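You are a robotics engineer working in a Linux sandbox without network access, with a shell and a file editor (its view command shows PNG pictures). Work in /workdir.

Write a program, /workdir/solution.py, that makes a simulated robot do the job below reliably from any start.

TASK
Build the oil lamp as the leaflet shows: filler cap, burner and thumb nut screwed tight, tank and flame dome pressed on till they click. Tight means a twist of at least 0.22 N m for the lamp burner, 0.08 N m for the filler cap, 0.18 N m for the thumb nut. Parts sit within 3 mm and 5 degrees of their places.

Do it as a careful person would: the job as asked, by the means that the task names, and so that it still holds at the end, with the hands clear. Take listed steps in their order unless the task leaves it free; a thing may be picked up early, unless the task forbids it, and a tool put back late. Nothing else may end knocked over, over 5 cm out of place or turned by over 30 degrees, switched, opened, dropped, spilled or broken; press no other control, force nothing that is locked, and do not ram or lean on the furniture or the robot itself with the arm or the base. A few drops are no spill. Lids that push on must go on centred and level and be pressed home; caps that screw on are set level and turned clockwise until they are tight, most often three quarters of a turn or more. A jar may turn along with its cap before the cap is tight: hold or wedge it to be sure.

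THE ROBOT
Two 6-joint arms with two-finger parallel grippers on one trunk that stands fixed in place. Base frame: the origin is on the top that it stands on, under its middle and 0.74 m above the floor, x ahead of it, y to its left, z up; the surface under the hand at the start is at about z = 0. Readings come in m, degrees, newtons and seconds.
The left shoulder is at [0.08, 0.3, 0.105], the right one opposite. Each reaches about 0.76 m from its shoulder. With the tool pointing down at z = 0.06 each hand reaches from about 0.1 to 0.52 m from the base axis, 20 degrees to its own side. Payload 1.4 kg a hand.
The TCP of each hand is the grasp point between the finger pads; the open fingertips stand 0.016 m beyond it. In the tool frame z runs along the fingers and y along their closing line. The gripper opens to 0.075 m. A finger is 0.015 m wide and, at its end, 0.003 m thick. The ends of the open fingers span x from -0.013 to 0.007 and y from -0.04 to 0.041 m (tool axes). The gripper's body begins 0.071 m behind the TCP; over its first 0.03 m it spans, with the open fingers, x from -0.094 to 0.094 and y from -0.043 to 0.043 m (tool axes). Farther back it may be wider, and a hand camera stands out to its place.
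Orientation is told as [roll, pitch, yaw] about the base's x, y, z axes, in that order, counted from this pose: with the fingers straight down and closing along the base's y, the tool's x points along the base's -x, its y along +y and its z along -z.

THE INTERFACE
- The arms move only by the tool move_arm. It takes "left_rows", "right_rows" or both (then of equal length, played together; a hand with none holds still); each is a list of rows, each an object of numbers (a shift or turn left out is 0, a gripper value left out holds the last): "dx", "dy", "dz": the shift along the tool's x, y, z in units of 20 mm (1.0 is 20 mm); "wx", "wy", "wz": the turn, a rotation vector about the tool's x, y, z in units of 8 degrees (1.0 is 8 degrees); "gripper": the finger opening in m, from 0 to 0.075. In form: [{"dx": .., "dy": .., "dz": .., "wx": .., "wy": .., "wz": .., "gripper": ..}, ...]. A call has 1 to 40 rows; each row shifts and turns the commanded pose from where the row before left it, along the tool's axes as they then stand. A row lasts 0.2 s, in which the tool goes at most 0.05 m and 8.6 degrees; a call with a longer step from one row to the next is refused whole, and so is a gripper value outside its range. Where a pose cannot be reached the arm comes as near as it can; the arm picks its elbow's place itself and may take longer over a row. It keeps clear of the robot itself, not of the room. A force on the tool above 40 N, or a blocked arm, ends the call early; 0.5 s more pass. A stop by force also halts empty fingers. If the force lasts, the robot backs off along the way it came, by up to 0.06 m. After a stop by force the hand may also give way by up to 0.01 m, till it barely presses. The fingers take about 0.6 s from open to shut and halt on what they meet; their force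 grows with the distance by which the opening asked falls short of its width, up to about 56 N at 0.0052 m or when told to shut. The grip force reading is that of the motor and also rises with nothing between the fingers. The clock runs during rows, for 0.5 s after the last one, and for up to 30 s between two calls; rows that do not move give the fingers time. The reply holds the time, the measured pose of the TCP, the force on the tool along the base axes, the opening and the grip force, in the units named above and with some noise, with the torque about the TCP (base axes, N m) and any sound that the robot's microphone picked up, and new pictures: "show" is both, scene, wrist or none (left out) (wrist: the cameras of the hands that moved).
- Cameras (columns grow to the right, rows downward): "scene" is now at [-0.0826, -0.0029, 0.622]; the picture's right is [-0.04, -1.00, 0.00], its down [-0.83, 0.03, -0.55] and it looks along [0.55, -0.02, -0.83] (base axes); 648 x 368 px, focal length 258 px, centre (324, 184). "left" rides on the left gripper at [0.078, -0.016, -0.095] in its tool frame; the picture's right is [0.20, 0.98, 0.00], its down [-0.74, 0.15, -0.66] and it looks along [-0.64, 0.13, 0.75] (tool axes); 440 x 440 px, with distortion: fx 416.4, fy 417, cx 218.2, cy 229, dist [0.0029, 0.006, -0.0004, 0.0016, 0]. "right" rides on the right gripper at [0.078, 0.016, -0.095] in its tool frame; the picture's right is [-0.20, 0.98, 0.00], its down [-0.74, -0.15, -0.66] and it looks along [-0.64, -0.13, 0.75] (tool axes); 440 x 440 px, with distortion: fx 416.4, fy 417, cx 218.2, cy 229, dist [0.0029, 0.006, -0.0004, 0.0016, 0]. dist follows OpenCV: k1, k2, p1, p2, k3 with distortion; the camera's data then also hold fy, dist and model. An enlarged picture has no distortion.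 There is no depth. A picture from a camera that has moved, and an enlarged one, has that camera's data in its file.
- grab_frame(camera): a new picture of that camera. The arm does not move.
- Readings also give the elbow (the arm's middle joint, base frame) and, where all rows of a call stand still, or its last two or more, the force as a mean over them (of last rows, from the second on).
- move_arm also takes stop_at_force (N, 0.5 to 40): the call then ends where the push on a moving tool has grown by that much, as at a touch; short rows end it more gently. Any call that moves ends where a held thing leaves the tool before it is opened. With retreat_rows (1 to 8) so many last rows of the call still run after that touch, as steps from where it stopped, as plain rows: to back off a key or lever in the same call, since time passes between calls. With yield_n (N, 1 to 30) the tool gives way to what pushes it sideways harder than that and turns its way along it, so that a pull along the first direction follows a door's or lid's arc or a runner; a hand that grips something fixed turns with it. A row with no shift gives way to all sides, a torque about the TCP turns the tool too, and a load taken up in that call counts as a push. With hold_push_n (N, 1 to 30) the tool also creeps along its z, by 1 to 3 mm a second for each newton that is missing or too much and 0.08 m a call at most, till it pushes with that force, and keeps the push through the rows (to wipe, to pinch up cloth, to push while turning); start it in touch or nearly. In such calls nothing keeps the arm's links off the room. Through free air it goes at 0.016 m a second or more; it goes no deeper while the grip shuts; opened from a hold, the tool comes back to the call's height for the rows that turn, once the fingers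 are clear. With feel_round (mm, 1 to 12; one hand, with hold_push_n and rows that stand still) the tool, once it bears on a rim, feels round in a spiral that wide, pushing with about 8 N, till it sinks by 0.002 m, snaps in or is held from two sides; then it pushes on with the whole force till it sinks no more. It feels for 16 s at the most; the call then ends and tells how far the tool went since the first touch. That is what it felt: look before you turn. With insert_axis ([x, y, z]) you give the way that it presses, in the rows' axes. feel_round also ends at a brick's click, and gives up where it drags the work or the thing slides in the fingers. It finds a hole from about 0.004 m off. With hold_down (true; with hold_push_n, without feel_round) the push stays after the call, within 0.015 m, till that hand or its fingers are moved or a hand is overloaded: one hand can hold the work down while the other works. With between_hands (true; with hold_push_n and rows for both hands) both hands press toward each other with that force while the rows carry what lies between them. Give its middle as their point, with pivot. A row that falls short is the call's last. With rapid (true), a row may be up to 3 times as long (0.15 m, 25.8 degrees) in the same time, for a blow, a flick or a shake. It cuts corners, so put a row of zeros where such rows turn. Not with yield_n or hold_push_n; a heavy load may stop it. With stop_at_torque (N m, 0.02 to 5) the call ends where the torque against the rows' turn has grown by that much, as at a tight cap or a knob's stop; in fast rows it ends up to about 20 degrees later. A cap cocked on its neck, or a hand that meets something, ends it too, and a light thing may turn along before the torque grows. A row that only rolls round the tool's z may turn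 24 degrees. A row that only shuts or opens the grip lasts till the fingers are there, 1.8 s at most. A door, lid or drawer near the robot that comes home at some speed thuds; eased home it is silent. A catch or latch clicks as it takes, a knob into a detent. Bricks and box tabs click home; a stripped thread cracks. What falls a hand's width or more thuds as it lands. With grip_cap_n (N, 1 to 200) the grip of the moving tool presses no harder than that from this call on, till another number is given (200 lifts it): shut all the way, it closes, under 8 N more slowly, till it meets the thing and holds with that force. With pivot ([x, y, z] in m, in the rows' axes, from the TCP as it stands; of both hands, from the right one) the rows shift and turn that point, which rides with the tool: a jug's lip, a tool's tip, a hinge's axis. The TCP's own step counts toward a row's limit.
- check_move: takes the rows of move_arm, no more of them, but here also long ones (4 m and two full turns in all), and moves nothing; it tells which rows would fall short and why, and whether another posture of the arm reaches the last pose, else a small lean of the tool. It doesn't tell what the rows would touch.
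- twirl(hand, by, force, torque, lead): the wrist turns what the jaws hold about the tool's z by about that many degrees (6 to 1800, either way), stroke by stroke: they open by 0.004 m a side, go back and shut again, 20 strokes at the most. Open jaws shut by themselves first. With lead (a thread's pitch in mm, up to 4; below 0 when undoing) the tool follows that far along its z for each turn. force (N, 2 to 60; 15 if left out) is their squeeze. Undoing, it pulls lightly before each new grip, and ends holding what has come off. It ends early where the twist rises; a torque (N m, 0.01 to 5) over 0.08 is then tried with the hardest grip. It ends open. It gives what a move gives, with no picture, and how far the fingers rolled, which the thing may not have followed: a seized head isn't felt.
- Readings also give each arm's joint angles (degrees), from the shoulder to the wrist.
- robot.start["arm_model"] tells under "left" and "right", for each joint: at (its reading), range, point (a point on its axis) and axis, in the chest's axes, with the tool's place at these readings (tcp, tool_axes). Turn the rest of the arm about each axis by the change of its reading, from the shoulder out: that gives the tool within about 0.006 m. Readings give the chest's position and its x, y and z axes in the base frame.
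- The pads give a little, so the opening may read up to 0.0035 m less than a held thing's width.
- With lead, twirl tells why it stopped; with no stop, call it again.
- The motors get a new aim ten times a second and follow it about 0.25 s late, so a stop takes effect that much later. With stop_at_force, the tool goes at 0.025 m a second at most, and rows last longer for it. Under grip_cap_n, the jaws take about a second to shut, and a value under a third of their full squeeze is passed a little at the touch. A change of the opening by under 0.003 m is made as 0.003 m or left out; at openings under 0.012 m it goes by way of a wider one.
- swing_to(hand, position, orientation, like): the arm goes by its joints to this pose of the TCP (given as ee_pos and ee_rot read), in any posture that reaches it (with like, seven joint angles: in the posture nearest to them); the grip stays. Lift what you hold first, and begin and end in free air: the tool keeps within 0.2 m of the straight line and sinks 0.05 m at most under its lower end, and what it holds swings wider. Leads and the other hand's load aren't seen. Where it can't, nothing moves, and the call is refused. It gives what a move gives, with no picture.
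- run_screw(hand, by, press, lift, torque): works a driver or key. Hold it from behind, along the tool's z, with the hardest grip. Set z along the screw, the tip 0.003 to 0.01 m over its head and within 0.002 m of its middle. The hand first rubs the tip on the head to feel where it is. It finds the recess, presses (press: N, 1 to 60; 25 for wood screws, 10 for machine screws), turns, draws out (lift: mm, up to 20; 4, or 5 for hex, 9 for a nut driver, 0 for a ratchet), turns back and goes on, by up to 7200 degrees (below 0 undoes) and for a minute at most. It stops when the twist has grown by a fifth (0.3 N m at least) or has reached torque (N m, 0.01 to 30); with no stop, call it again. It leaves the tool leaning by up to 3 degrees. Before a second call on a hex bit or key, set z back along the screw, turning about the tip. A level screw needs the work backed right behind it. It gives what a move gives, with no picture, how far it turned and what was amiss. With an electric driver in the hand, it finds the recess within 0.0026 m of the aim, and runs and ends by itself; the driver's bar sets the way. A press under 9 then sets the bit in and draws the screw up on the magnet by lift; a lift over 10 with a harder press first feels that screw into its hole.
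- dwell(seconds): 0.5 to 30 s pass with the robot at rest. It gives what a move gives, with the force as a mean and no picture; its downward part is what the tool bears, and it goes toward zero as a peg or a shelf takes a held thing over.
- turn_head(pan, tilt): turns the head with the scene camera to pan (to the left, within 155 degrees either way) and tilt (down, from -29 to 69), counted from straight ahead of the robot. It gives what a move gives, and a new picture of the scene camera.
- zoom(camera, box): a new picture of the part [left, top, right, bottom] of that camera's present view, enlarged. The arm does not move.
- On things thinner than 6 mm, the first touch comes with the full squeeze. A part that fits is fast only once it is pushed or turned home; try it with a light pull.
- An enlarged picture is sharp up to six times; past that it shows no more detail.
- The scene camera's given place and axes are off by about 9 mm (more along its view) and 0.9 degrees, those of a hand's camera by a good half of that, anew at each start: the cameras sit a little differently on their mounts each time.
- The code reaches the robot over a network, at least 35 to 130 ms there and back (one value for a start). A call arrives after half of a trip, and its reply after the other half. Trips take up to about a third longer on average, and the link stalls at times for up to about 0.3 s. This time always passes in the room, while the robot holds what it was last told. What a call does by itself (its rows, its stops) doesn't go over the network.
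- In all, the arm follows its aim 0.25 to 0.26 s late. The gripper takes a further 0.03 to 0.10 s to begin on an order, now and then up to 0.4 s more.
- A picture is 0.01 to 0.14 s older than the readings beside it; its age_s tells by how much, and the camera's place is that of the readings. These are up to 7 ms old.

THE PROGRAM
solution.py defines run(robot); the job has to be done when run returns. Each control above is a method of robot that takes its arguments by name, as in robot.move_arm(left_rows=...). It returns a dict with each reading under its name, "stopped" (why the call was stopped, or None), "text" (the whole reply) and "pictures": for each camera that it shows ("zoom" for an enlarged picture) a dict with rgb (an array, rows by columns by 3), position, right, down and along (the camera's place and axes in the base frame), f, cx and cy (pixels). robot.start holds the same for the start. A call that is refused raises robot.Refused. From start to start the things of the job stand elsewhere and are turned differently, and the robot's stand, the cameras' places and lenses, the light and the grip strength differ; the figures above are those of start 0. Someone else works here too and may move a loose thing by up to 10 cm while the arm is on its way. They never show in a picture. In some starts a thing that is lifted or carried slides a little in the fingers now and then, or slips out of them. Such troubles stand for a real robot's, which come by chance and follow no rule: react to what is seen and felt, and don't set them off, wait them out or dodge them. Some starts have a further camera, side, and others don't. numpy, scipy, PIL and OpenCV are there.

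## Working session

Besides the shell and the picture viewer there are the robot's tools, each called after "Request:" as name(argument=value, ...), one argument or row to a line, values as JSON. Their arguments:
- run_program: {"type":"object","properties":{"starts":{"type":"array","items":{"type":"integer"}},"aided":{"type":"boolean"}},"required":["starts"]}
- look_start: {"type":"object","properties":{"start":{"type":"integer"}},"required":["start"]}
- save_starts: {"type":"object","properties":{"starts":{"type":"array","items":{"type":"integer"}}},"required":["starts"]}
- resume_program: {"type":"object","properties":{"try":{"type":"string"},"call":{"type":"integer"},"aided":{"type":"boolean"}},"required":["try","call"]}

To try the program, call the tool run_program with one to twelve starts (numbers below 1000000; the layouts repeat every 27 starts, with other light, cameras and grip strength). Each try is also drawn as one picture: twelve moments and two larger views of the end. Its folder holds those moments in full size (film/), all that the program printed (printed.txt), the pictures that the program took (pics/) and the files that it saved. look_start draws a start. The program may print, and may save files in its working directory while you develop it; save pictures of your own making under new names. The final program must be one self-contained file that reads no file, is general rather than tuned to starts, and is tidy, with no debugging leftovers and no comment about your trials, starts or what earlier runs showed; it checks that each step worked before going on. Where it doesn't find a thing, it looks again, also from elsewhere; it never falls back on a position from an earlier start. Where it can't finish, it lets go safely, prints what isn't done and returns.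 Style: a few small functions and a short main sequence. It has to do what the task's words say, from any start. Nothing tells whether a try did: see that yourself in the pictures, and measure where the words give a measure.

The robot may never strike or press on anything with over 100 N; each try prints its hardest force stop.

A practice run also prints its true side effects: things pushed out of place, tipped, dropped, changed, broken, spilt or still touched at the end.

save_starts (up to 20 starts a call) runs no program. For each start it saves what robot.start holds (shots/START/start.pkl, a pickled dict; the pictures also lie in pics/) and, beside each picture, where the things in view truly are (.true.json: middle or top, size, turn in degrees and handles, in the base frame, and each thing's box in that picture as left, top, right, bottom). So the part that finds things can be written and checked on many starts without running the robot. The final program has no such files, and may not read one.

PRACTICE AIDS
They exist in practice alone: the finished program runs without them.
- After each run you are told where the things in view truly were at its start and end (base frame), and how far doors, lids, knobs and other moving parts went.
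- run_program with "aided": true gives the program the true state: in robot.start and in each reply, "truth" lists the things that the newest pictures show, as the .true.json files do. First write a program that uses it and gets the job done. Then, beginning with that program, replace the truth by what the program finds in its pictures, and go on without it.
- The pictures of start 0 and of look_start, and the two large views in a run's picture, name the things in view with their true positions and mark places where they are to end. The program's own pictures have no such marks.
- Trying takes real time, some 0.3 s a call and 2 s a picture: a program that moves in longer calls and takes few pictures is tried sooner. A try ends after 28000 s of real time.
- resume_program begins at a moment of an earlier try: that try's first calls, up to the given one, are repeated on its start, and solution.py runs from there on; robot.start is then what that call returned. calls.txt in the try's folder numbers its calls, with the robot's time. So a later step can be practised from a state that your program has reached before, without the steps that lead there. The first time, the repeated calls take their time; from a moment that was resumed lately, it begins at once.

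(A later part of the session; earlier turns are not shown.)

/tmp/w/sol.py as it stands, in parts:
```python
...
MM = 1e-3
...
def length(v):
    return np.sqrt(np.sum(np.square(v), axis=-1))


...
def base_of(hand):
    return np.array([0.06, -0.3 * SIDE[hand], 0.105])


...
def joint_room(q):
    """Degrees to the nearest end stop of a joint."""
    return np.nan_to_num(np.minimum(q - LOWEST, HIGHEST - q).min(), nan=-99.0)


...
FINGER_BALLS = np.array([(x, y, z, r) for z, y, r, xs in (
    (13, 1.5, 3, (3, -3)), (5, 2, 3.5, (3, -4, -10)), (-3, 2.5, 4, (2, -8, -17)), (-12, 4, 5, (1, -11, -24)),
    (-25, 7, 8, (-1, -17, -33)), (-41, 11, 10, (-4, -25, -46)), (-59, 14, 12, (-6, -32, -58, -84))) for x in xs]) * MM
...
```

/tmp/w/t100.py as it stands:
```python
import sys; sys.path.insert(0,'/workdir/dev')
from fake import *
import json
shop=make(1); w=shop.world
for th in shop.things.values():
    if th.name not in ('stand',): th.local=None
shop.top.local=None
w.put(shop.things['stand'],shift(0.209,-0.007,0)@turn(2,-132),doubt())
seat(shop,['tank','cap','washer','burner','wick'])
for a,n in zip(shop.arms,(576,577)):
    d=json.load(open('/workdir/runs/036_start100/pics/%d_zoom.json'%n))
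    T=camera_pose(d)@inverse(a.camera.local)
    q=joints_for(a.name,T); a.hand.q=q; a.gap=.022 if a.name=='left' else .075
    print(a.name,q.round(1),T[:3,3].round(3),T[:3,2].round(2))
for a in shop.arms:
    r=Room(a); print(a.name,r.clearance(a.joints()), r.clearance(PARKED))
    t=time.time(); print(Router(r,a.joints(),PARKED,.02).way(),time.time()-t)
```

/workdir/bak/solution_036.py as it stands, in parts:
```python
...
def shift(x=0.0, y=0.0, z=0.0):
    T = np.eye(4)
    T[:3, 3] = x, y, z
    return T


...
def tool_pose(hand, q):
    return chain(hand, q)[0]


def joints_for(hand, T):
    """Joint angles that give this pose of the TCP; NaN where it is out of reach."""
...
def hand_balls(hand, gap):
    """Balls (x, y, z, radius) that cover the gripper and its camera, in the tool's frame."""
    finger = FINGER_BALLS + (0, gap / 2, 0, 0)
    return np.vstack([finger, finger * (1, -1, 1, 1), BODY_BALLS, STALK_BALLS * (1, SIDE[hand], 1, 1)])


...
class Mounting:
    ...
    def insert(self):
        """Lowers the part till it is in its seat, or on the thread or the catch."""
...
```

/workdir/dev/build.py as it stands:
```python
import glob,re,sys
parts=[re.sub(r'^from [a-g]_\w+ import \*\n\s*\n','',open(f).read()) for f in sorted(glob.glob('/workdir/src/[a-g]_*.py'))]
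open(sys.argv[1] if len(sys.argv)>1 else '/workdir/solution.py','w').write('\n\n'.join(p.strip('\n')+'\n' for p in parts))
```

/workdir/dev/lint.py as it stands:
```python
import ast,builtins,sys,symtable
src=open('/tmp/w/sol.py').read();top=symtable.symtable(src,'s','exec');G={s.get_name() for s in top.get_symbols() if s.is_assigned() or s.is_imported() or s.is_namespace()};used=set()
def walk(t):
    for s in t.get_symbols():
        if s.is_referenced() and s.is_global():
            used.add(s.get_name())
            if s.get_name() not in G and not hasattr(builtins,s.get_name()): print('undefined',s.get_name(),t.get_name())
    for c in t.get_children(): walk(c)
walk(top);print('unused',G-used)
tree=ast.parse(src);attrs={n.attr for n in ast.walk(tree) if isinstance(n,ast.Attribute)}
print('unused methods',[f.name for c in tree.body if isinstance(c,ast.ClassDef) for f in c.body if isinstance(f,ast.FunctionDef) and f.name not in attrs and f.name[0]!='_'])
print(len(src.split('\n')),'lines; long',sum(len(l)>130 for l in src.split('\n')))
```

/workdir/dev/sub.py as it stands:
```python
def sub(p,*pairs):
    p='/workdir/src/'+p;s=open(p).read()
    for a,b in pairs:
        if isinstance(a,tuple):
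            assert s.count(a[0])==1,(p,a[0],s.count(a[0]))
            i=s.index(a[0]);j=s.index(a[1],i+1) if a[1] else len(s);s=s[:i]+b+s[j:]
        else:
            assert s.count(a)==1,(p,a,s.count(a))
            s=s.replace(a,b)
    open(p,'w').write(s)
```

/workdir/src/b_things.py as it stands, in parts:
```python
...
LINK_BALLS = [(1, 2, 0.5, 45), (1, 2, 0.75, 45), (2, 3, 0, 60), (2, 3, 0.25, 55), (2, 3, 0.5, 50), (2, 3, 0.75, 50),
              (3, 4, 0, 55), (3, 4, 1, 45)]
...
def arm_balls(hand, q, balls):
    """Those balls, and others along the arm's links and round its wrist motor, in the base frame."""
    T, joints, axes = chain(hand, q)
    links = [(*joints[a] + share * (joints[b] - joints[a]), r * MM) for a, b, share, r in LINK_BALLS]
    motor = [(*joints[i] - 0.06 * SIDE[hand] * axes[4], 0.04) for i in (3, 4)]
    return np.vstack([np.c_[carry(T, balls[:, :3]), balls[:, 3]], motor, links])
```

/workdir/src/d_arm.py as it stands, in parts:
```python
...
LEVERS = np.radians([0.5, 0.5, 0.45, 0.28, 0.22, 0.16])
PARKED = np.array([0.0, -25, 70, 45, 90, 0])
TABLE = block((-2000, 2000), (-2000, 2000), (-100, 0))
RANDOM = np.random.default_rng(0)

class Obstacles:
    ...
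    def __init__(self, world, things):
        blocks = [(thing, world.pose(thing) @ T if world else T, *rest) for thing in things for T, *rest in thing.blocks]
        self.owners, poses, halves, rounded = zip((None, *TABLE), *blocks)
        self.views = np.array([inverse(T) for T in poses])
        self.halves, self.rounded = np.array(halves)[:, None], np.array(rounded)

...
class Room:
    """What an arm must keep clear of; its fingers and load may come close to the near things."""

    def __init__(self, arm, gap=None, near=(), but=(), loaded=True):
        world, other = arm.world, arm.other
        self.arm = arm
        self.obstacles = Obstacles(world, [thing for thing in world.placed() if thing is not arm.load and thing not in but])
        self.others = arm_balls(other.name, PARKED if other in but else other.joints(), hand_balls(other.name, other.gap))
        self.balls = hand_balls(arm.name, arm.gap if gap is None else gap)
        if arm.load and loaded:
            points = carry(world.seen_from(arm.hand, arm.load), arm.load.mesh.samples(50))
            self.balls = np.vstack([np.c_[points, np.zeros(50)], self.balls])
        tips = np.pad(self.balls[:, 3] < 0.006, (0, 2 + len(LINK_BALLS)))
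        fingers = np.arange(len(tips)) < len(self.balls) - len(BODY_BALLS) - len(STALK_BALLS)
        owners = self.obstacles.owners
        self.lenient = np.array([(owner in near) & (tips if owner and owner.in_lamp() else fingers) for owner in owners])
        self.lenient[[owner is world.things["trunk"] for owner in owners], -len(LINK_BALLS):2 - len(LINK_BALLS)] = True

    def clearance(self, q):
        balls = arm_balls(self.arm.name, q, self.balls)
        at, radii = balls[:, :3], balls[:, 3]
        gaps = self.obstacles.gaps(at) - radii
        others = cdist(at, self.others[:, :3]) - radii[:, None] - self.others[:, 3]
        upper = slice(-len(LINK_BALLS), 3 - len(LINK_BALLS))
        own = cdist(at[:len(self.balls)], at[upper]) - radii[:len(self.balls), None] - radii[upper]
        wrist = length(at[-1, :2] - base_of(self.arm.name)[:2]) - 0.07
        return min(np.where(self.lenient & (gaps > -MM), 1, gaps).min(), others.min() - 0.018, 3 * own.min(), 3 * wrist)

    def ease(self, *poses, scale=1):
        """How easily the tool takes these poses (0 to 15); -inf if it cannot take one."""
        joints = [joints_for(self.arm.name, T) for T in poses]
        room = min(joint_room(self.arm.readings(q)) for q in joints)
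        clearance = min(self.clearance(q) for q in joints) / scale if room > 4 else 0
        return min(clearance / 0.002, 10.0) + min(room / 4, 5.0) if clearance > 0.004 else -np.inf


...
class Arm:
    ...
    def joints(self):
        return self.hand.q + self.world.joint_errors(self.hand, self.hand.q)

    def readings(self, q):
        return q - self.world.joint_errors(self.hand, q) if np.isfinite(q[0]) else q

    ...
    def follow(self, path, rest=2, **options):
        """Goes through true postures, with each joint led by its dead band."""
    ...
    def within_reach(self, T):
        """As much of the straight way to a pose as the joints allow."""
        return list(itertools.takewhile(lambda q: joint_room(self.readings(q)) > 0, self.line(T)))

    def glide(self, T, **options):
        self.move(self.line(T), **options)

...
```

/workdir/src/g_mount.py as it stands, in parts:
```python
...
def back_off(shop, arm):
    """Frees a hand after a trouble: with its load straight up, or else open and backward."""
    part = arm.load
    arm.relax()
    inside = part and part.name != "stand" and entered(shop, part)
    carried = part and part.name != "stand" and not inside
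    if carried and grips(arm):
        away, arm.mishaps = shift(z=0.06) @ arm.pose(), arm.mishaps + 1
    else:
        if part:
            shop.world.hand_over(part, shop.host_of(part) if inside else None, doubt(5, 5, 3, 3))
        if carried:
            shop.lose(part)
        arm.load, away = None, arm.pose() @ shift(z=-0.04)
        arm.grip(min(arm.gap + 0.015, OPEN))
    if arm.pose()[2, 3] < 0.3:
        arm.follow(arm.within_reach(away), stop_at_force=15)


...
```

```bash
cd /tmp/w && cat >> t100.py <<'E'
a=shop.arms[0]; r=Room(a); q=a.joints()
def parts(r,q):
    balls = arm_balls(r.arm.name, q, r.balls)
    at, radii = balls[:, :3], balls[:, 3]
    gaps = r.obstacles.gaps(at) - radii
    others = cdist(at, r.others[:, :3]) - radii[:, None] - r.others[:, 3]
    upper = slice(-len(LINK_BALLS), 3 - len(LINK_BALLS))
    own = cdist(at[:len(r.balls)], at[upper]) - radii[:len(r.balls), None] - radii[upper]
    wrist = length(at[-1, :2] - base_of(r.arm.name)[:2]) - 0.07
    g=np.where(r.lenient & (gaps > -MM), 1, gaps); i,j=np.unravel_index(g.argmin(),g.shape)
    o=r.obstacles.owners[i]
    return 'obst %.1f %s ball %d/%d'%(g.min()*1e3,o and o.name,j,len(balls)),'other %.1f own %.1f wrist %.1f'%((others.min()-.018)*1e3,3e3*own.min(),3e3*wrist), at[-1]*1e3
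print(parts(r,q))
for s in np.linspace(0,1,11): print(s,parts(r,q+s*(PARKED-q)))
E
OMP_NUM_THREADS=1 python3 t100.py; sed -n 107,120p /workdir/src/b_things.py; sed -n 166,179p /workdir/src/b_things.py
```

```text
left [ 60.8 -63.  161.4   4.2  82.7  -3.5] [0.2 0.1 0.2] [ 0.4 -0.9 -0.2]
right [ 72.  -33.3 125.1  49.7  96.3   4.4] [ 0.1 -0.1  0.2] [ 0.3  0.6 -0.8]
left -0.009127197533009071 0.12973060025989985
None 1.0707767009735107
right 0.03804411912916274 0.12973060025989985
[array([ 72. , -33.3, 125.4,  50.1,  96.3,   4.4]), array([  0., -25.,  70.,  45.,  90.,   0.])] 0.020208358764648438
('obst -9.1 trunk ball 56/64', 'other 82.4 own 414.0 wrist 113.4', array([112.5, 205.9, 230.1]))
0.0 ('obst -9.1 trunk ball 56/64', 'other 82.4 own 414.0 wrist 113.4', array([112.5, 205.9, 230.1]))
0.1 ('obst -8.7 trunk ball 56/64', 'other 92.8 own 452.8 wrist 130.3', array([125.5, 207.4, 270.5]))
0.2 ('obst -6.9 trunk ball 56/64', 'other 113.9 own 497.3 wrist 143.5', array([137.8, 211.5, 310. ]))
0.30000000000000004 ('obst -3.7 trunk ball 56/64', 'other 136.1 own 539.9 wrist 153.2', array([149.1, 218.1, 348.1]))
0.4 ('obst 112.4 trunk ball 58/64', 'other 171.5 own 554.4 wrist 159.3', array([158.9, 226.8, 384.8]))
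0.5 ('obst 115.1 trunk ball 58/64', 'other 196.3 own 574.0 wrist 161.9', array([166.9, 237.2, 419.7]))
0.6000000000000001 ('obst 118.4 trunk ball 58/64', 'other 220.1 own 597.0 wrist 161.3', array([172.8, 249. , 452.6]))
0.7000000000000001 ('obst 122.2 trunk ball 58/64', 'other 247.1 own 621.8 wrist 157.5', array([176.3, 261.6, 483.2]))
0.8 ('obst 126.4 trunk ball 58/64', 'other 275.4 own 634.1 wrist 150.8', array([177.6, 274.7, 511.5]))
0.9 ('obst 131.1 trunk ball 58/64', 'other 275.2 own 623.1 wrist 141.5', array([176.5, 287.6, 537.1]))
1.0 ('obst 136.1 trunk ball 58/64', 'other 268.4 own 603.3 wrist 129.7', array([173.2, 300. , 559.9]))


def make_trunk():
    drums = [(55, (0, 15), 0, 0), (42, (0, 700), -12, 0), (60, (0, 150), 60, 300), (60, (0, 150), 60, -300)]
    solids = [lathe([(0, 0), (r, 0), (r, min(top, 300)), (0, min(top, 300))], (x, y, 0), 12) for r, (_, top), x, y in drums]
    return Thing("trunk", Mesh(*solids), "black", [drum(r + 5, *rest) for r, *rest in drums])


def make_plates():
    plates = [((22, 98), (y - 100, y + 100), (0, 6)) for y in (-300, 300)]
    return Thing("base plates", Mesh(*(box(*plate) for plate in plates)), "black", [block(*plate) for plate in plates])


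def make_round(name, colour, profile, *drums, sides=36):


def hand_balls(hand, gap):
    """Balls (x, y, z, radius) that cover the gripper and its camera, in the tool's frame."""
    finger = FINGER_BALLS + (0, gap / 2, 0, 0)
    return np.vstack([finger, finger * (1, -1, 1, 1), BODY_BALLS, STALK_BALLS * (1, SIDE[hand], 1, 1)])


def arm_balls(hand, q, balls):
    """Those balls, and others along the arm's links and round its wrist motor, in the base frame."""
    T, joints, axes = chain(hand, q)
    links = [(*joints[a] + share * (joints[b] - joints[a]), r * MM) for a, b, share, r in LINK_BALLS]
    motor = [(*joints[i] - 0.06 * SIDE[hand] * axes[4], 0.04) for i in (3, 4)]
    return np.vstack([np.c_[carry(T, balls[:, :3]), balls[:, 3]], motor, links])
```

```bash
cd /workdir; for s in 101 102 103 105 106 107 108 109 110 111; do echo "== $s"; cat runs/036_start$s/printed.txt; tail -1 runs/036_start$s/calls.txt; done; cat dev/drv.py; cat dev/driver.py; sed -n 30,140p dev/har.py
```

```text
== 101
the lamp is built
921 1456.5 s move_arm
== 102
the right arm was stopped: out of reach
the left arm was stopped: stopped in row 2 (left hand): the force on the tool changed by as much as was asked; the commanded pose now lies on the row's line, as far along as the tool got
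the left arm was stopped: stopped in row 3 (left hand): the force on the tool changed by as much as was asked; the commanded pose now lies on the row's line, as far along as the tool got
the lamp is built
1091 1754.8 s move_arm
== 103
the collar is not where it was
the lamp is built
1099 1711.5 s move_arm
== 105
the left arm was stopped: stopped in row 9 (left hand): the held thing left the tool; the commanded pose is now the measured one
the lamp is built
950 1634.0 s move_arm
== 106
the tank is not where it was
the left arm was stopped: stopped in row 3 (left hand): the force on the tool changed by as much as was asked; the commanded pose now lies on the row's line, as far along as the tool got
the lamp is built
1188 2035.8 s move_arm
== 107
the lamp is built
970 1577.4 s move_arm
== 108
the burner is not where it was
the right arm was stopped: out of reach
no room to turn the nut
the lamp is built
1038 1663.0 s move_arm
== 109
the reflector is not where it was
the left arm was stopped: leant on something
the lamp is built
1007 1679.0 s move_arm
== 110
the tank is not where it was
the dome is not where it was
the right arm was stopped: stopped in row 4 (right hand): the force on the tool changed by as much as was asked; the commanded pose now lies on the row's line, as far along as the tool got
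no free way for the left arm
the lamp is built
1288 2135.7 s move_arm
== 111
the stand did not slide all the way
the stand is not where it was
the left hand has no proper grip
the lamp is built
1070 1754.1 s move_arm
from har import *
def final(shop):
    o=[]
    for n in STEPS:
        t=shop.things[n]
        if t.known() and t.mounted: o.append('%s %.1f/%.1f/%.1f'%(n,*off_seat(shop,t)))
    T('== final',' '.join(o))
_build=g_mount.build
def build(shop,part):
    S.part=part.name+':'
    if part.name=='tank': calib(shop);T(report(shop));checkpoint(shop,'ready')
    r=_build(shop,part);T('== built',part.name,r,'t%.0f real %.0f cpu %.0f'%(S.sim,time.time()-S.t0,time.process_time()));S.shop=shop
    return r
g_mount.build=build
def go(robot):
    try: g_mount.run(Proxy(robot));final(S.shop)
    except Exception:
        import traceback;T('!! CRASH\n'+'\n'.join(l[:160] for l in traceback.format_exc().split('\n') if '^^' not in l and 'har.py' not in l and "T('>'" not in l)[-900:])
def twist_probe(n):
    f=Screwing.tighten
    def g(sc):
        f(sc);arm=sc.arm;s0=sc.spin();A=arm.aim;ax=shift(*(arm.aim@inverse(sc.grasp))[:3,3]);o=[]
        for k in range(1,n):
            r=arm.play([ax@turn(2,-1.5*k)@inverse(ax)@A]*4);o.append('%.1f:%.1f/%.2f'%(1.5*k,wrapped(s0-sc.spin()),r[arm.name+'_torque'][2])+extra(r))
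        T('== TW',sc.part.name,*o);arm.relax()
    Screwing.tighten=g
def inject(share=0.4,names=None):
    import random
    rng=random.Random(os.getcwd());pending={n for n in STEPS if (n in names if names else rng.random()<share)};T('== drops',sorted(pending))
    f=Arm.go_along
    def g(arm,path):
        if arm.load and arm.load.name in pending and len(path)>4:
            pending.discard(arm.load.name);arm.move(path[:rng.randint(2,len(path))]);p=arm.world.pose(arm.load)
            T('!! injected at',p[:3,3]*1e3,'lean %.0f'%lean(p));arm.grip(min(arm.gap+0.02,OPEN));arm.play([arm.aim]*3);arm.grip(0,30)
            raise Trouble('dropped')
        f(arm,path)
    Arm.go_along=g
class Overtime(BaseException): pass
def cap(minutes):
    f=Proxy.__getattr__
    def g(s,name):
        if time.time()-S.t0>60*minutes and not name.startswith('__') and name!='r': raise Overtime()
        return f(s,name)
    Proxy.__getattr__=g
_go=go
def go(robot,minutes=60):
    cap(minutes)
    try: _go(robot)
    except Overtime: T('!! OVERTIME')
def short(only,drops):
    """builds only these parts; drops[name] times the part is dropped on its way to the lamp"""
    import random
    rng=random.Random(os.getcwd());b=g_mount.build;g_mount.build=lambda shop,p:b(shop,p) if p.name in only else True
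    f,ap=Arm.go_along,Mounting.approach;S.carry=False
    def approach(job):
        S.carry=True
        try: ap(job)
        finally: S.carry=False
    def g(arm,path):
        if S.carry and arm.load and drops.get(arm.load.name,0)>0 and len(path)>4:
            drops[arm.load.name]-=1;arm.move(path[:rng.randint(2,len(path))]);p=arm.world.pose(arm.load)
            T('!! injected at',p[:3,3]*1e3,'lean %.0f'%lean(p));arm.grip(min(arm.gap+0.02,OPEN));arm.play([arm.aim]*3);arm.grip(0,30)
            raise Trouble('dropped')
        f(arm,path)
    Arm.go_along,Mounting.approach=g,approach
_over2=Shop.turned_over
def turned_over(s,cam,th):
    r=_over2(s,cam,th)
    if th.handled and th.name in SQUAT: tr=S.truth.get(TN[th.name]) or {};T('  over?',th.name,r,'L%.0f'%lean(s.world.pose(th)),'true tilt',tr.get('tilt'))
    return r
Shop.turned_over=turned_over
import sys; sys.path.insert(0,'/workdir/dev')
from drv import *
def run(robot):
    go(robot)
            T('#%d t%.0f %s %s n%d'%(S.n,S.sim,name.replace('move_arm',''),h[0].upper(),len(rows)),o or '','p',np.array(r[h+'_ee_pos'])*1e3,'F',np.array(r.get(h+'_mean force',r[h+'_wrist_force'])),'M',np.round(r[h+'_torque'],2).tolist(),'g%.1f/%.0f'%(r[h+'_finger_gap']*1e3,r[h+'_grasp_force']),extra(r))
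            return r
        return f
def draw(w,pic,things,rgb,k=1):
    im=np.asarray(rgb).astype(np.uint8).copy()
    for t,ok in things:
        if not t.known(): continue
        P,n=w.edge_points(pic,t,160);uv=pic.pixels(carry(w.seen_from(pic.camera,t),P))
        for u in np.round(uv).astype(int): im[u[1]-1:u[1]+1,u[0]-1:u[0]+1]=(0,255,255) if ok else (255,0,0)
    return im
_zoom=Shop.zoom
def zoom(s,*a):
    d=_zoom(s,*a);S.data=d;return d
Shop.zoom=zoom
_fit=Shop.fit;FITS=[]
def fit(s,pic,th,*a):
    S.pic=pic;b=s.world.seen_from(pic.camera,th);q=_fit(s,pic,th,*a);a=s.world.seen_from(pic.camera,th)
    if q: FITS.append((th,'%s %.2f/%.1f'%(th.name.split()[-1],q,1e3*length(carry(a,th.mesh.centre)-carry(b,th.mesh.centre)))))
    return q
Shop.fit=fit
_look=Shop.look
def look(s,cam,point,radius,things=()):
    FITS.clear()
    if S.raw: pre=pickle.dumps(s.world)
    seen=_look(s,cam,point,radius,things);pic=S.pic;miss=[t for t in things if t not in seen]
    T('  #%d look %s:'%(S.n,cam.name[0].upper()),', '.join(f for _,f in FITS),'MISS '+' '.join(t.name for t in miss) if miss else '')
    if S.save: Image.fromarray(draw(s.world,pic,[(t,1) for t in seen]+[(t,0) for t in miss],S.data['rgb'])).save('v%03d.jpg'%S.n,quality=88)
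    if S.raw or (miss and things and things[-1] in miss): pickle.dump((pre if S.raw else pickle.dumps(s.world),cam.name,S.data,[t.name for t in things]),open('raw%03d.pkl'%S.n,'wb'))
    return seen
Shop.look=look
_survey=Shop.survey;_over=Shop.overview
def overview(s,*a,**k):
    S.ov=_over(s,*a,**k);return S.ov
Shop.overview=overview
def survey(s,*a,**k):
    try: return _survey(s,*a,**k)
    finally:
        S.pic=None
        if getattr(S,'ov',None) is not None:
            Image.fromarray(draw(s.world,S.ov,[(t,1) for t in s.things.values()],S.ov.rgb)).save('v%03d_survey.jpg'%S.n,quality=85);S.ov=None
        T('  survey',report(s))
Shop.survey=survey
_find=Shop.find
def find(s,pic,th,*a,**k):
    t=time.time();r=_find(s,pic,th,*a,**k);FINDS.append(th.name)
    S.pic=None
    if not r or S.n>23 or time.time()-t>6: T('  find',th.name,r,'%.1fs'%(time.time()-t))
    return r
Shop.find=find
def report(s,only=None):
    o=[]
    for n,t in s.things.items():
        if only and n not in only or t.mounted: continue
        if not t.known(): o.append(n+' ?');continue
        P=s.world.pose(t);c=carry(P,t.mesh.centre);tr=S.truth.get(TN[n])
        o.append('%s %s'%(n,np.round((c-(tr['centre'] if tr and n not in('rack','leaflet') else 0))*1e3).astype(int).tolist())+(' L%d'%lean(P) if lean(P)>3 else ''))
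    return '; '.join(o).replace(', ',',')
def traced(mod,name,show=lambda *a,**k:''):
    f=getattr(mod,name)
    def g(*a,**k):
        T('>',name,*[x.name for x in a if hasattr(x,'name')],*[ch(x) for x in a if isinstance(x,Choice)],'(real %.0fs)'%(time.time()-S.t0));return f(*a,**k)
    for m in (f_job,sys.modules.get('g_mount'),sys.modules[__name__]):
        if m and hasattr(m,name): setattr(m,name,g)
for n in('take','lay_down','let_go','slide_on','set_aside'): traced(f_job,n)
for n in('mount','recover','recheck'): traced(g_mount,n)
traced(f_job,'unload');traced(g_mount,'make_room')
def gprint(*a):
    T('!!',getattr(S,'part',''),*a)
    if a and isinstance(a[0],Exception) and not isinstance(a[0],Trouble):
        import traceback;T('!! Error\n'+'\n'.join(l[:160] for l in traceback.format_exc().split('\n') if '^^' not in l and 'har.py' not in l and "T('>'" not in l)[-900:])
g_mount.print=gprint
_bear=Shop.take_bearings
def take_bearings(s,pic):
    x=s.world.x;data=S.data;ok=_bear(s,pic);w=s.world;sv=w.x,w.P;FITS.clear()
    seen=[(t,s.fit(pic,t)) for t in s.things.values() if t.known() and t.name!='leaflet'];w.x,w.P=sv
    T('  #%d bearings'%S.n,pic.camera.name,ok,', '.join(f for _,f in FITS))
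    pic.camera.name=='scene' or Image.fromarray(draw(w,pic,seen,data['rgb'])).save('v%03d.jpg'%S.n,quality=88)
    if S.raw: pickle.dump((pickle.dumps(w),pic.camera.name,data,[]),open('raw%03d.pkl'%S.n,'wb'))
    return ok
Shop.take_bearings=take_bearings
_follow=Arm.follow
def follow(s,path,*a,**k):
    q0=s.hand.q;r=_follow(s,path,*a,**k)
    if S.joints: T('     dq',np.round(s.readings(path[-1])-q0,2).tolist(),'err',np.round(s.hand.q-s.readings(path[-1]),2).tolist(),s.way.astype(int).tolist())
    return r
Arm.follow=follow;S.joints=False
def rel(job):
    X=inverse(job.shop.seat_of(job.part))@job.world.pose(job.part);w=job.world
    tr=S.truth.get(TN[job.part.name]);th=S.truth.get(TN[job.host.name])
    e=''
    if tr and th and job.host.name!='stand':
        d=carry(w.pose(job.part),job.part.mesh.centre)-carry(w.pose(job.host),job.host.mesh.centre)-np.subtract(tr['centre'],th['centre']);e='err %s ttilt %s'%(d*1e3,tr.get('tilt'))
    return 'rel %s lean %.1f yaw %.0f %s'%(X[:3,3]*1e3,lean(X),heading(X[:,0]),e)
def traced_m(name):
    f=getattr(Mounting,name)
    def g(s,*a,**k):
        r=f(s,*a,**k);T('  <',name,*[round(x,1) for x in a if np.isscalar(x)],rel(s));return r
    setattr(Mounting,name,g)
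for n in('measure','push','finish'): traced_m(n)
def traced_s(name):
    f=getattr(Screwing,name)
    def g(s,*a,**k):
        r=f(s,*a,**k);tr=S.truth.get(TN[s.part.name]);T('  <',name,a,r and (r[0],round(r[1])),'level %.2f'%s.level,'off %.1f %.1f %.1f'%off_seat(s.shop,s.part),'true z %.1f yaw %.0f'%(tr['centre'][2]*1e3,tr['yaw']) if tr else '');return r
    setattr(Screwing,name,g)
for n in('stroke','regrip'): traced_s(n)
def checkpoint(shop,tag,**kw):
    r=shop.robot;shop.robot=None
    pickle.dump((shop,S.n,S.truth,kw),open('cp_%s.pkl'%tag,'wb'));shop.robot=r;T('== checkpoint',tag,'call',S.n)
def restore(robot,run,tag):
    shop,S.n,S.truth,kw=pickle.load(open('/workdir/runs/%s/cp_%s.pkl'%(run,tag),'rb'));shop.robot=Proxy(robot)
    for n,t in shop.things.items():
```

View /workdir/runs/036_start109/film.png

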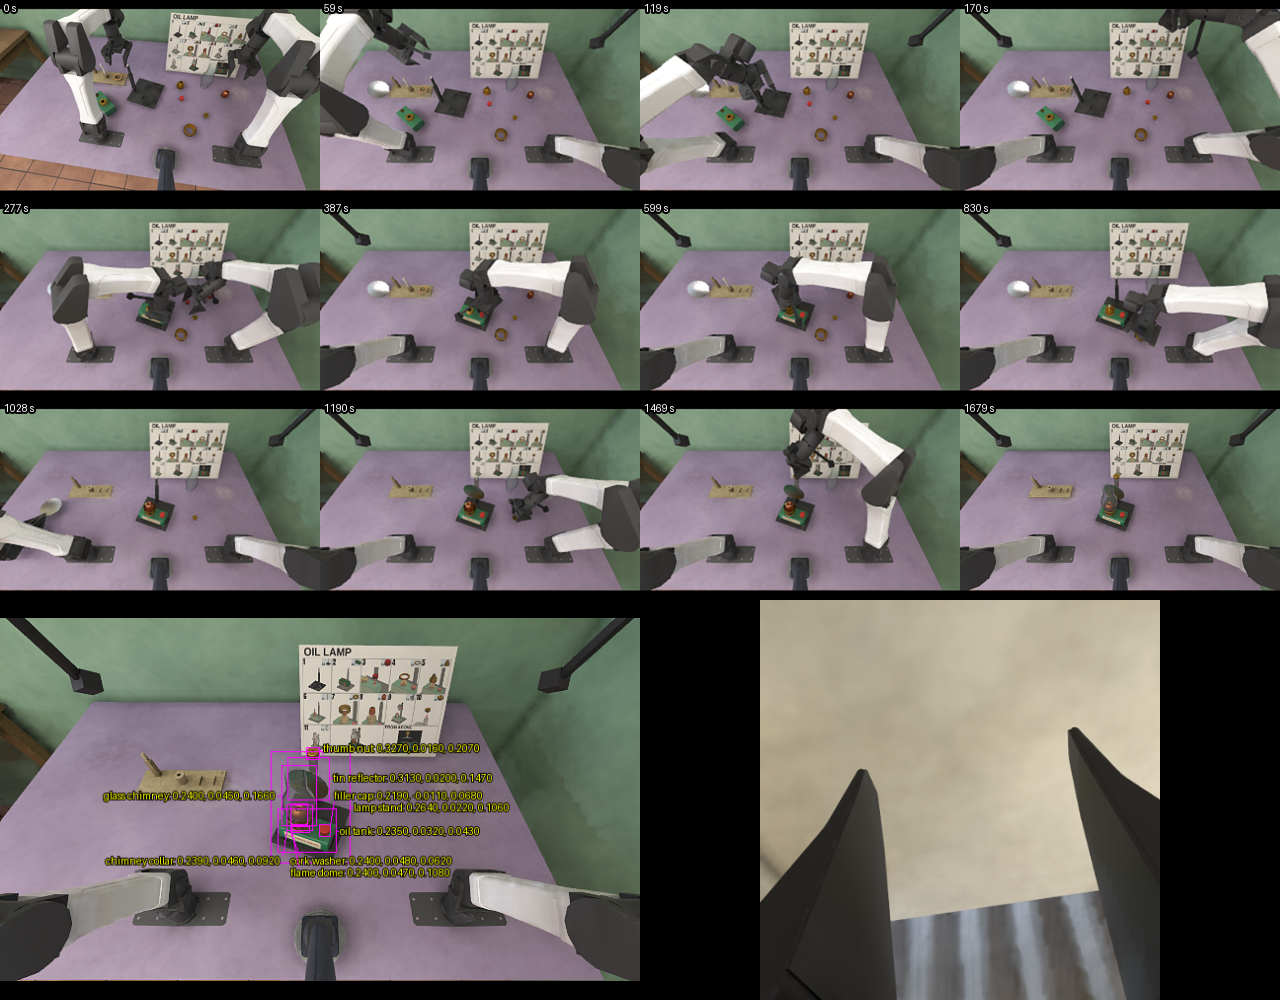

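```bash
cd /workdir; grep -n turn_head runs/036_start109/calls.txt; awk '$2>960 && $2<1075' runs/036_start109/calls.txt | tr '\n' ';' | sed 's/ s / /g; s/move_arm/m/g'; echo; grep -l "leant on" runs/*/trace.txt runs/*/printed.txt 2>/dev/null; grep -h "leant on" runs/*/trace.txt | cut -c1-420 | head -20
```

```text
15:15 17.3 s turn_head
632:632 1067.7 s turn_head
581 960.1 m;582 960.2 zoom;583 960.6 zoom;584 961.5 check_move;585 966.6 m;586 968.8 m;587 968.9 check_move;588 974.8 m;589 977.6 m;590 977.6 zoom;591 995.9 m;592 996.1 check_move;593 1000.9 m;594 1003.0 m;595 1003.1 zoom;596 1004.8 m;597 1004.9 zoom;598 1006.4 m;599 1007.6 m;600 1009.3 m;601 1010.4 m;602 1011.6 m;603 1012.5 m;604 1014.1 m;605 1014.1 zoom;606 1014.6 check_move;607 1019.3 m;608 1021.5 m;609 1021.5 zoom;610 1023.3 m;611 1024.4 m;612 1025.6 m;613 1027.5 m;614 1028.3 m;615 1029.2 m;616 1031.0 m;617 1031.0 zoom;618 1031.3 zoom;619 1051.2 m;620 1052.2 m;621 1053.7 m;622 1054.4 m;623 1055.4 m;624 1055.5 check_move;625 1061.2 m;626 1062.0 m;627 1063.0 m;628 1063.7 m;629 1064.7 m;630 1064.7 check_move;631 1066.7 m;632 1067.7 turn_head;633 1067.8 zoom;634 1067.8 zoom;635 1067.9 zoom;636 1068.0 zoom;637 1068.0 zoom;638 1068.1 zoom;639 1068.2 zoom;640 1068.2 zoom;641 1068.3 zoom;
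runs/027_start3/trace.txt
runs/028_start16/trace.txt
runs/036_start109/printed.txt
#113 t235  L n8  p [214.6  80.8  28.8] F [ 0.8 11.8  7.1] M [-0.57, -1.42, -0.57] g67.6/51 the left forearm leant on something, up to 15 N
#114 t237  L n3  p [214.9  81.4  29.1] F [ 2.2 -0.8  1.6] M [0.05, 0.0, -0.05] g67.6/50 the left forearm leant on something, up to 10 N
#116 t239  L n6  p [212.7  77.8  64. ] F [ 0.4  0.  -0.7] M [-0.03, -0.04, -0.04] g75.0/0 the left forearm leant on something, up to 5 N
#747 t916  R n4 {'stop_at_force': 15} p [  75.9 -166.3   28.2] F [0.7 0.1 1.1] M [-0.03, 0.02, 0.02] g47.2/0 the right forearm leant on something, up to 8 N | 
#748 t917  R n3  p [  75.  -167.2   27.8] F [6.3 1.3 9.8] M [-0.11, -0.24, 0.15] g47.2/0 the right forearm leant on something, up to 8 N | 
#749 t919  R n3  p [  74.2 -166.8   28.5] F [ 1.2 -3.6  4.7] M [-0.09, 0.02, 0.03] g47.2/0 the right forearm leant on something, up to 25 N | 
#750 t920  R n3  p [  73.1 -168.3   33.3] F [-0.8 -3.8  8.9] M [-0.15, 0.08, 0.02] g47.2/0 the right forearm leant on something, up to 39 N | hardest press of base, trunk or arm so far: 39 N | 
#751 t921  R n3  p [  73.8 -166.8   26.4] F [ 7.2  2.5 14.7] M [-0.23, -0.28, 0.28] g46.8/0 the right forearm leant on something, up to 39 N | hardest press of base, trunk or arm so far: 39 N | 
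#752 t922  R n3  p [  73.9 -166.9   25.7] F [ 2.1  0.7 11.2] M [-0.17, -0.02, 0.13] g47.2/0 the right forearm leant on something, up to 24 N | hardest press of base, trunk or arm so far: 39 N | 
#753 t924  R n1 {'grip_cap_n': 30} p [  74.5 -166.4   25.7] F [-0.6 -2.5  8.9] M [-0.17, 0.11, 0.05] g23.8/28 the right forearm leant on something, up to 35 N | hardest press of base, trunk or arm so far: 39 N | 
#754 t926  R n5  p [  77.2 -162.7   34.3] F [ 0.3 -0.3 -1.1] M [0.04, 0.0, 0.05] g23.8/27 the right forearm leant on something, up to 35 N | hardest press of base, trunk or arm so far: 39 N | 
```

```bash
cd /workdir; cat > solution.py <<'E'
def run(robot):
    print(robot.start["text"])
    robot.grab_frame(camera="scene")
    robot.grab_frame(camera="left")
E
```

```text
(no output)
```

Request:
resume_program(
  try="036_start109",
  call=625,
)

```text
start 109: the program ran to its end; ended at 1061 s after 2 calls; force stops 0; side effects: none; picture: runs/037_start109/film.png
truly, at the start (base frame, m): lamp stand middle [0.329, 0.144, 0.106], turned -13.0 degrees; cork washer middle [0.405, 0.325, 0.02], turned -90.0 degrees; lamp wick middle [0.405, 0.395, 0.06], turned -90.0 degrees; chimney collar middle [0.145, -0.099, 0.01], turned 32.0 degrees; glass chimney middle [0.427, -0.177, 0.08], turned -145.0 degrees; oil tank middle [0.22, 0.34, 0.033], turned 53.0 degrees; lamp burner middle [0.402, -0.04, 0.022], turned 106.0 degrees; flame dome middle [0.374, -0.284, 0.02], turned 78.0 degrees; filler cap middle [0.317, -0.052, 0.008], turned 79.0 degrees; thumb nut middle [0.234, -0.178, 0.007], turned 35.0 degrees; leaflet middle [0.609, -0.153, 0.133], turned -91.0 degrees
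truly, at the end (base frame, m): lamp stand middle [0.264, 0.022, 0.106], turned -110.0 degrees; cork washer middle [0.24, 0.048, 0.062], turned 68.0 degrees; chimney collar middle [0.24, 0.047, 0.092], turned -54.0 degrees; glass chimney middle [0.427, -0.177, 0.08], turned -145.0 degrees; tin reflector middle [0.28, 0.532, 0.016], turned 12.0 degrees; oil tank middle [0.235, 0.032, 0.043], turned -111.0 degrees; flame dome middle [0.24, 0.047, 0.108], turned 126.0 degrees; filler cap middle [0.218, -0.011, 0.068], turned 142.0 degrees; thumb nut middle [0.234, -0.178, 0.007], turned 35.0 degrees
time: 1061.2
left_ee_pos: [0.3792, 0.3468, 0.4603]
left_ee_rot: [-1.5, -79.2, 2.7]
left_wrist_force: [0.7, -0.1, -1.1]
left_mean force: [-0.89, -0.11, -1.06]
left_torque: [0.01, 0.01, 0.0]
left_finger_gap: 0.0429
left_grasp_force: 0.0
left_joint angles: [-15.0, -18.6, 0.0, 72.2, 47.5, 76.3, -2.4]
left_elbow: [-0.0021, 0.2829, 0.3552]
right_ee_pos: [0.3376, -0.2975, 0.5291]
right_ee_rot: [161.5, -87.2, -161.8]
right_wrist_force: [-0.1, 0.7, -0.1]
right_mean force: [0.43, 0.0, 0.39]
right_torque: [0.01, 0.0, 0.01]
right_finger_gap: 0.063
right_grasp_force: 0.1
right_joint angles: [1.5, -25.0, 0.0, 69.1, 43.3, 91.9, 0.8]
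right_elbow: [-0.032, -0.3019, 0.3441]
left joints allow a turn about the tool's z of: [110.0, -120.0]
the left forearm leant on something, up to 5 N
chest position: [0.0, 0.0, 0.105]
chest axes: [[1.0, 0.0, 0.0], [0.0, 1.0, 0.0], [0.0, 0.0, 1.0]]
head pan, tilt: [0.0, 55.1]
stops so far: 1
```

Request:
resume_program(
  try="036_start109",
  call=623,
)

```text
start 109: the program ran to its end; ended at 1055 s after 2 calls; force stops 0; side effects: none; picture: runs/038_start109/film.png
truly, at the start (base frame, m): lamp stand middle [0.329, 0.144, 0.106], turned -13.0 degrees; cork washer middle [0.405, 0.325, 0.02], turned -90.0 degrees; lamp wick middle [0.405, 0.395, 0.06], turned -90.0 degrees; chimney collar middle [0.145, -0.099, 0.01], turned 32.0 degrees; glass chimney middle [0.427, -0.177, 0.08], turned -145.0 degrees; oil tank middle [0.22, 0.34, 0.033], turned 53.0 degrees; lamp burner middle [0.402, -0.04, 0.022], turned 106.0 degrees; flame dome middle [0.374, -0.284, 0.02], turned 78.0 degrees; filler cap middle [0.317, -0.052, 0.008], turned 79.0 degrees; thumb nut middle [0.234, -0.178, 0.007], turned 35.0 degrees; leaflet middle [0.609, -0.153, 0.133], turned -91.0 degrees
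truly, at the end (base frame, m): lamp stand middle [0.264, 0.022, 0.106], turned -110.0 degrees; cork washer middle [0.24, 0.048, 0.062], turned 68.0 degrees; chimney collar middle [0.24, 0.047, 0.092], turned -54.0 degrees; glass chimney middle [0.427, -0.177, 0.08], turned -145.0 degrees; tin reflector middle [0.28, 0.532, 0.016], turned 12.0 degrees; oil tank middle [0.235, 0.032, 0.043], turned -111.0 degrees; flame dome middle [0.24, 0.047, 0.108], turned 126.0 degrees; filler cap middle [0.218, -0.011, 0.068], turned 142.0 degrees; thumb nut middle [0.234, -0.178, 0.007], turned 35.0 degrees
time: 1055.4
left_ee_pos: [0.1723, 0.5679, 0.063]
left_ee_rot: [-83.2, -3.2, 95.4]
left_wrist_force: [1.3, -0.1, 1.4]
left_mean force: [-0.17, 0.23, 0.94]
left_torque: [0.02, 0.0, 0.0]
left_finger_gap: 0.0429
left_grasp_force: 0.0
left_joint angles: [-100.8, 33.9, 0.0, 115.3, 67.2, 8.4, -39.9]
left_elbow: [0.0289, 0.4639, 0.3242]
right_ee_pos: [0.3378, -0.2975, 0.529]
right_ee_rot: [161.4, -87.3, -161.7]
right_wrist_force: [-0.1, 0.7, 0.0]
right_mean force: [0.34, 0.03, -0.25]
right_torque: [0.01, 0.0, 0.01]
right_finger_gap: 0.063
right_grasp_force: 0.1
right_joint angles: [1.5, -25.0, 0.0, 69.1, 43.3, 91.9, 0.8]
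right_elbow: [-0.032, -0.3019, 0.3441]
right joints allow a turn about the tool's z of: [110.0, -110.0]
the left forearm leant on something, up to 6 N
chest position: [0.0, 0.0, 0.105]
chest axes: [[1.0, 0.0, 0.0], [0.0, 1.0, 0.0001], [0.0, -0.0001, 1.0]]
head pan, tilt: [0.0, 55.1]
stops so far: 1
```

```bash
cp /workdir/bak/solution_036.py /workdir/solution.py; cd /tmp/w && cat > t109.py <<'E'
import sys; sys.path.insert(0,'/workdir/dev')
from fake import *
q=np.array([-100.8, 33.9, 115.3, 67.2, 8.4, -39.9])
T=tool_pose('left',q);print(T[:3,3]*1e3,T[:3,2].round(2).tolist())
for d in (0,0.02,0.04,0.075):
    q2=joints_for('left',T@shift(z=d));B=arm_balls('left',q2,hand_balls('left',.043))
    h=(B[:,2]-B[:,3])*1e3;print(d,q2,h[-10:],h[:-10].min(),h[:-10].argmin())
print(B[-10:]*1e3)
E
OMP_NUM_THREADS=1 python3 t109.py
```

```text
[172.2 567.9  62.8] [0.99, 0.1, -0.12]
0 [-100.8   33.9  115.3   67.2    8.4  -39.9] [ 68.8   9.2 169.6 224.3 264.1 224.2 184.3 139.3  89.4  39.8] 22.91402217052511 17
0.02 [-97.   27.1 123.7  39.4   6.9 -13.4] [104.7  31.9 177.5 236.2 279.9 238.8 197.6 151.5 100.3  37.5] 20.562395698747984 17
0.04 [-93.2  22.2 134.1   2.9   7.2  17.8] [130.6  61.5 182.2 243.3 289.5 244.4 199.4 149.3  94.3  35.1] 18.21076922697103 17
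0.075 [-86.6  24.5 142.3 -40.3  11.4  50.7] [128.3  84.2 180.1 240.1 285.2 233.9 182.7 126.4  65.2  31. ] 14.095422901361232 17
[[ 76.4 579.  168.3  40. ]
 [ 79.9 638.3 124.2  40. ]
 [ 64.4 374.7 225.1  45. ]
 [ 66.  402.  285.1  45. ]
 [ 67.6 429.4 345.2  60. ]
 [ 69.3 457.9 288.9  55. ]
 [ 71.  486.3 232.7  50. ]
 [ 72.7 514.8 176.4  50. ]
 [ 74.3 543.2 120.2  55. ]
 [ 77.8 602.5  76.   45. ]]
```

View /workdir/runs/038_start109/film.png

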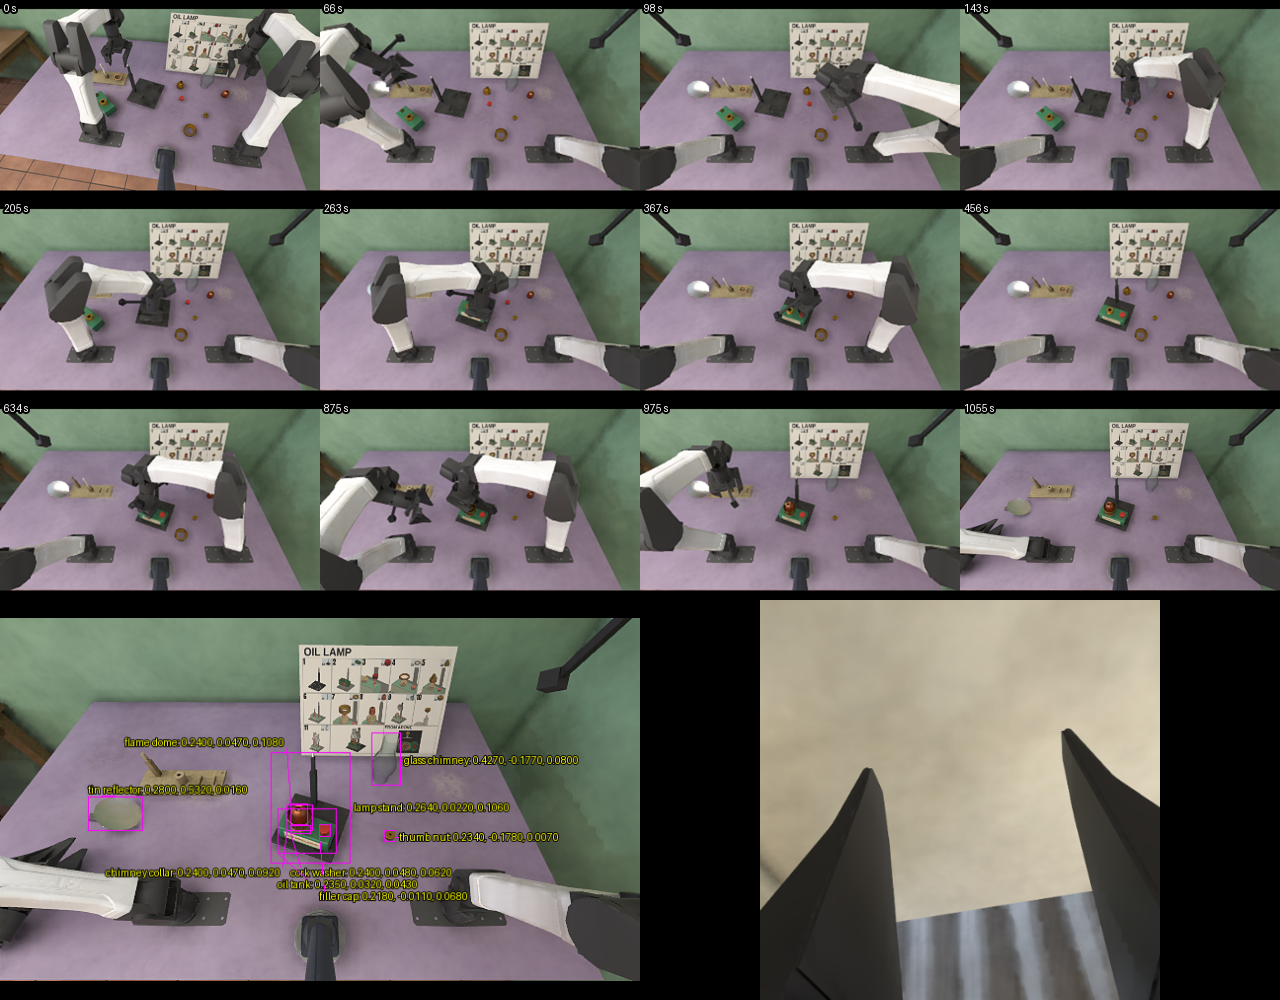

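```bash
cd /workdir; python3 - <<'E'
import sys; sys.path.insert(0,'dev')
from sub import sub
sub('d_arm.py',
('''    def __init__(self, arm, gap=None, near=(), but=(), loaded=True):''','''    def __init__(self, arm, gap=None, near=(), but=(), loaded=True, fingered=True):'''),
('''        self.balls = hand_balls(arm.name, arm.gap if gap is None else gap)
''','''        self.balls = hand_balls(arm.name, arm.gap if gap is None else gap)[0 if fingered else 2 * len(FINGER_BALLS):]
'''),
('''        self.lenient[[owner is world.things["trunk"] for owner in owners], -len(LINK_BALLS):2 - len(LINK_BALLS)] = True
''','''        self.joined = np.zeros_like(self.lenient)
        self.joined[[owner is world.things["trunk"] for owner in owners], -len(LINK_BALLS):2 - len(LINK_BALLS)] = True
'''),
('''        return min(np.where(self.lenient & (gaps > -MM), 1, gaps).min(), others.min() - 0.018, 3 * own.min(), 3 * wrist)
''','''        gaps[self.joined | self.lenient & (gaps > -MM)] = 1
        return min(gaps.min(), others.min() - 0.018, 3 * own.min(), 3 * wrist)
'''),
('''        room = min(joint_room(self.arm.readings(q)) for q in joints)
''','''        room = min(joint_room(self.arm.readings(q)) * (q[1] > FOLDED) for q in joints)
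'''),
('''PARKED = np.array([0.0, -25, 70, 45, 90, 0])
''','''PARKED = np.array([0.0, -25, 70, 45, 90, 0])
FOLDED = -48  # the shoulder angle from which the arm is too cramped to work
'''),
('''    def glide(self, T, **options):''','''    def withdraw(self, T):
        """Goes straight toward a pose, but stops before the wrist or a link comes close to something."""
        room = Room(self, loaded=False, fingered=False)
        least = min(room.clearance(self.joints()) - 2 * MM, 0.012)
        self.follow(list(itertools.takewhile(lambda q: room.clearance(q) > least, self.within_reach(T))), stop_at_force=15)

    def glide(self, T, **options):'''))
sub('g_mount.py',('''        arm.follow(arm.within_reach(away), stop_at_force=15)''','''        arm.withdraw(away)'''))
E
cd /tmp/w; sed -i 's/^    g=np.where.*$/    g=np.where(r.joined|r.lenient \& (gaps > -MM), 1, gaps); i,j=np.unravel_index(g.argmin(),g.shape)/' t100.py; OMP_NUM_THREADS=1 python3 t100.py | head -8; cd /workdir; grep -h "held thing left" runs/0[23]*/trace.txt | grep '!!' | awk '{print $2}' | sort | uniq -c; cat dev/sum.sh
```

```text
left [ 60.8 -63.  161.4   4.2  82.7  -3.5] [0.2 0.1 0.2] [ 0.4 -0.9 -0.2]
right [ 72.  -33.3 125.1  49.7  96.3   4.4] [ 0.1 -0.1  0.2] [ 0.3  0.6 -0.8]
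left 0.036094034884353976 0.12973060025989985
[array([ 60.8, -63.1, 161.6,   4.9,  82.7,  -3.5]), array([  0., -25.,  70.,  45.,  90.,   0.])] 0.024287700653076172
right 0.03804411912916274 0.12973060025989985
[array([ 72. , -33.3, 125.4,  50.1,  96.3,   4.4]), array([  0., -25.,  70.,  45.,  90.,   0.])] 0.018666744232177734
('obst 36.1 wick ball 0/64', 'other 82.4 own 414.0 wrist 113.4', array([112.5, 205.9, 230.1]))
0.0 ('obst 36.1 wick ball 0/64', 'other 82.4 own 414.0 wrist 113.4', array([112.5, 205.9, 230.1]))
      2 burner:
      1 collar:
      6 reflector:
      2 tank:
      5 washer:
#!/bin/bash
# summary of a batch
for d in /workdir/runs/$1_start*; do echo "--- ${d##*/}: $(grep '^== built' $d/trace.txt | awk '{printf "%s%s %s ", $3, ($4=="True"?"":"(NO)"), $5}')"; grep '^!!\|^== final\|^back\|Error' $d/trace.txt | uniq -c | cut -c5-200; done
```

```bash
cd /workdir; python3 dev/build.py /tmp/w/sol.py && python3 dev/lint.py; cp dev/driver.py solution.py; sed -i 's/go(robot)/go(robot,62)/' solution.py; cat solution.py; df -h /workdir | tail -1
```

```text
unused {'run'}
unused methods []
2466 lines; long 0
import sys; sys.path.insert(0,'/workdir/dev')
from drv import *
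def run(robot):
    go(robot,62)
/dev/vda        252G   15G   67G  19% /
```

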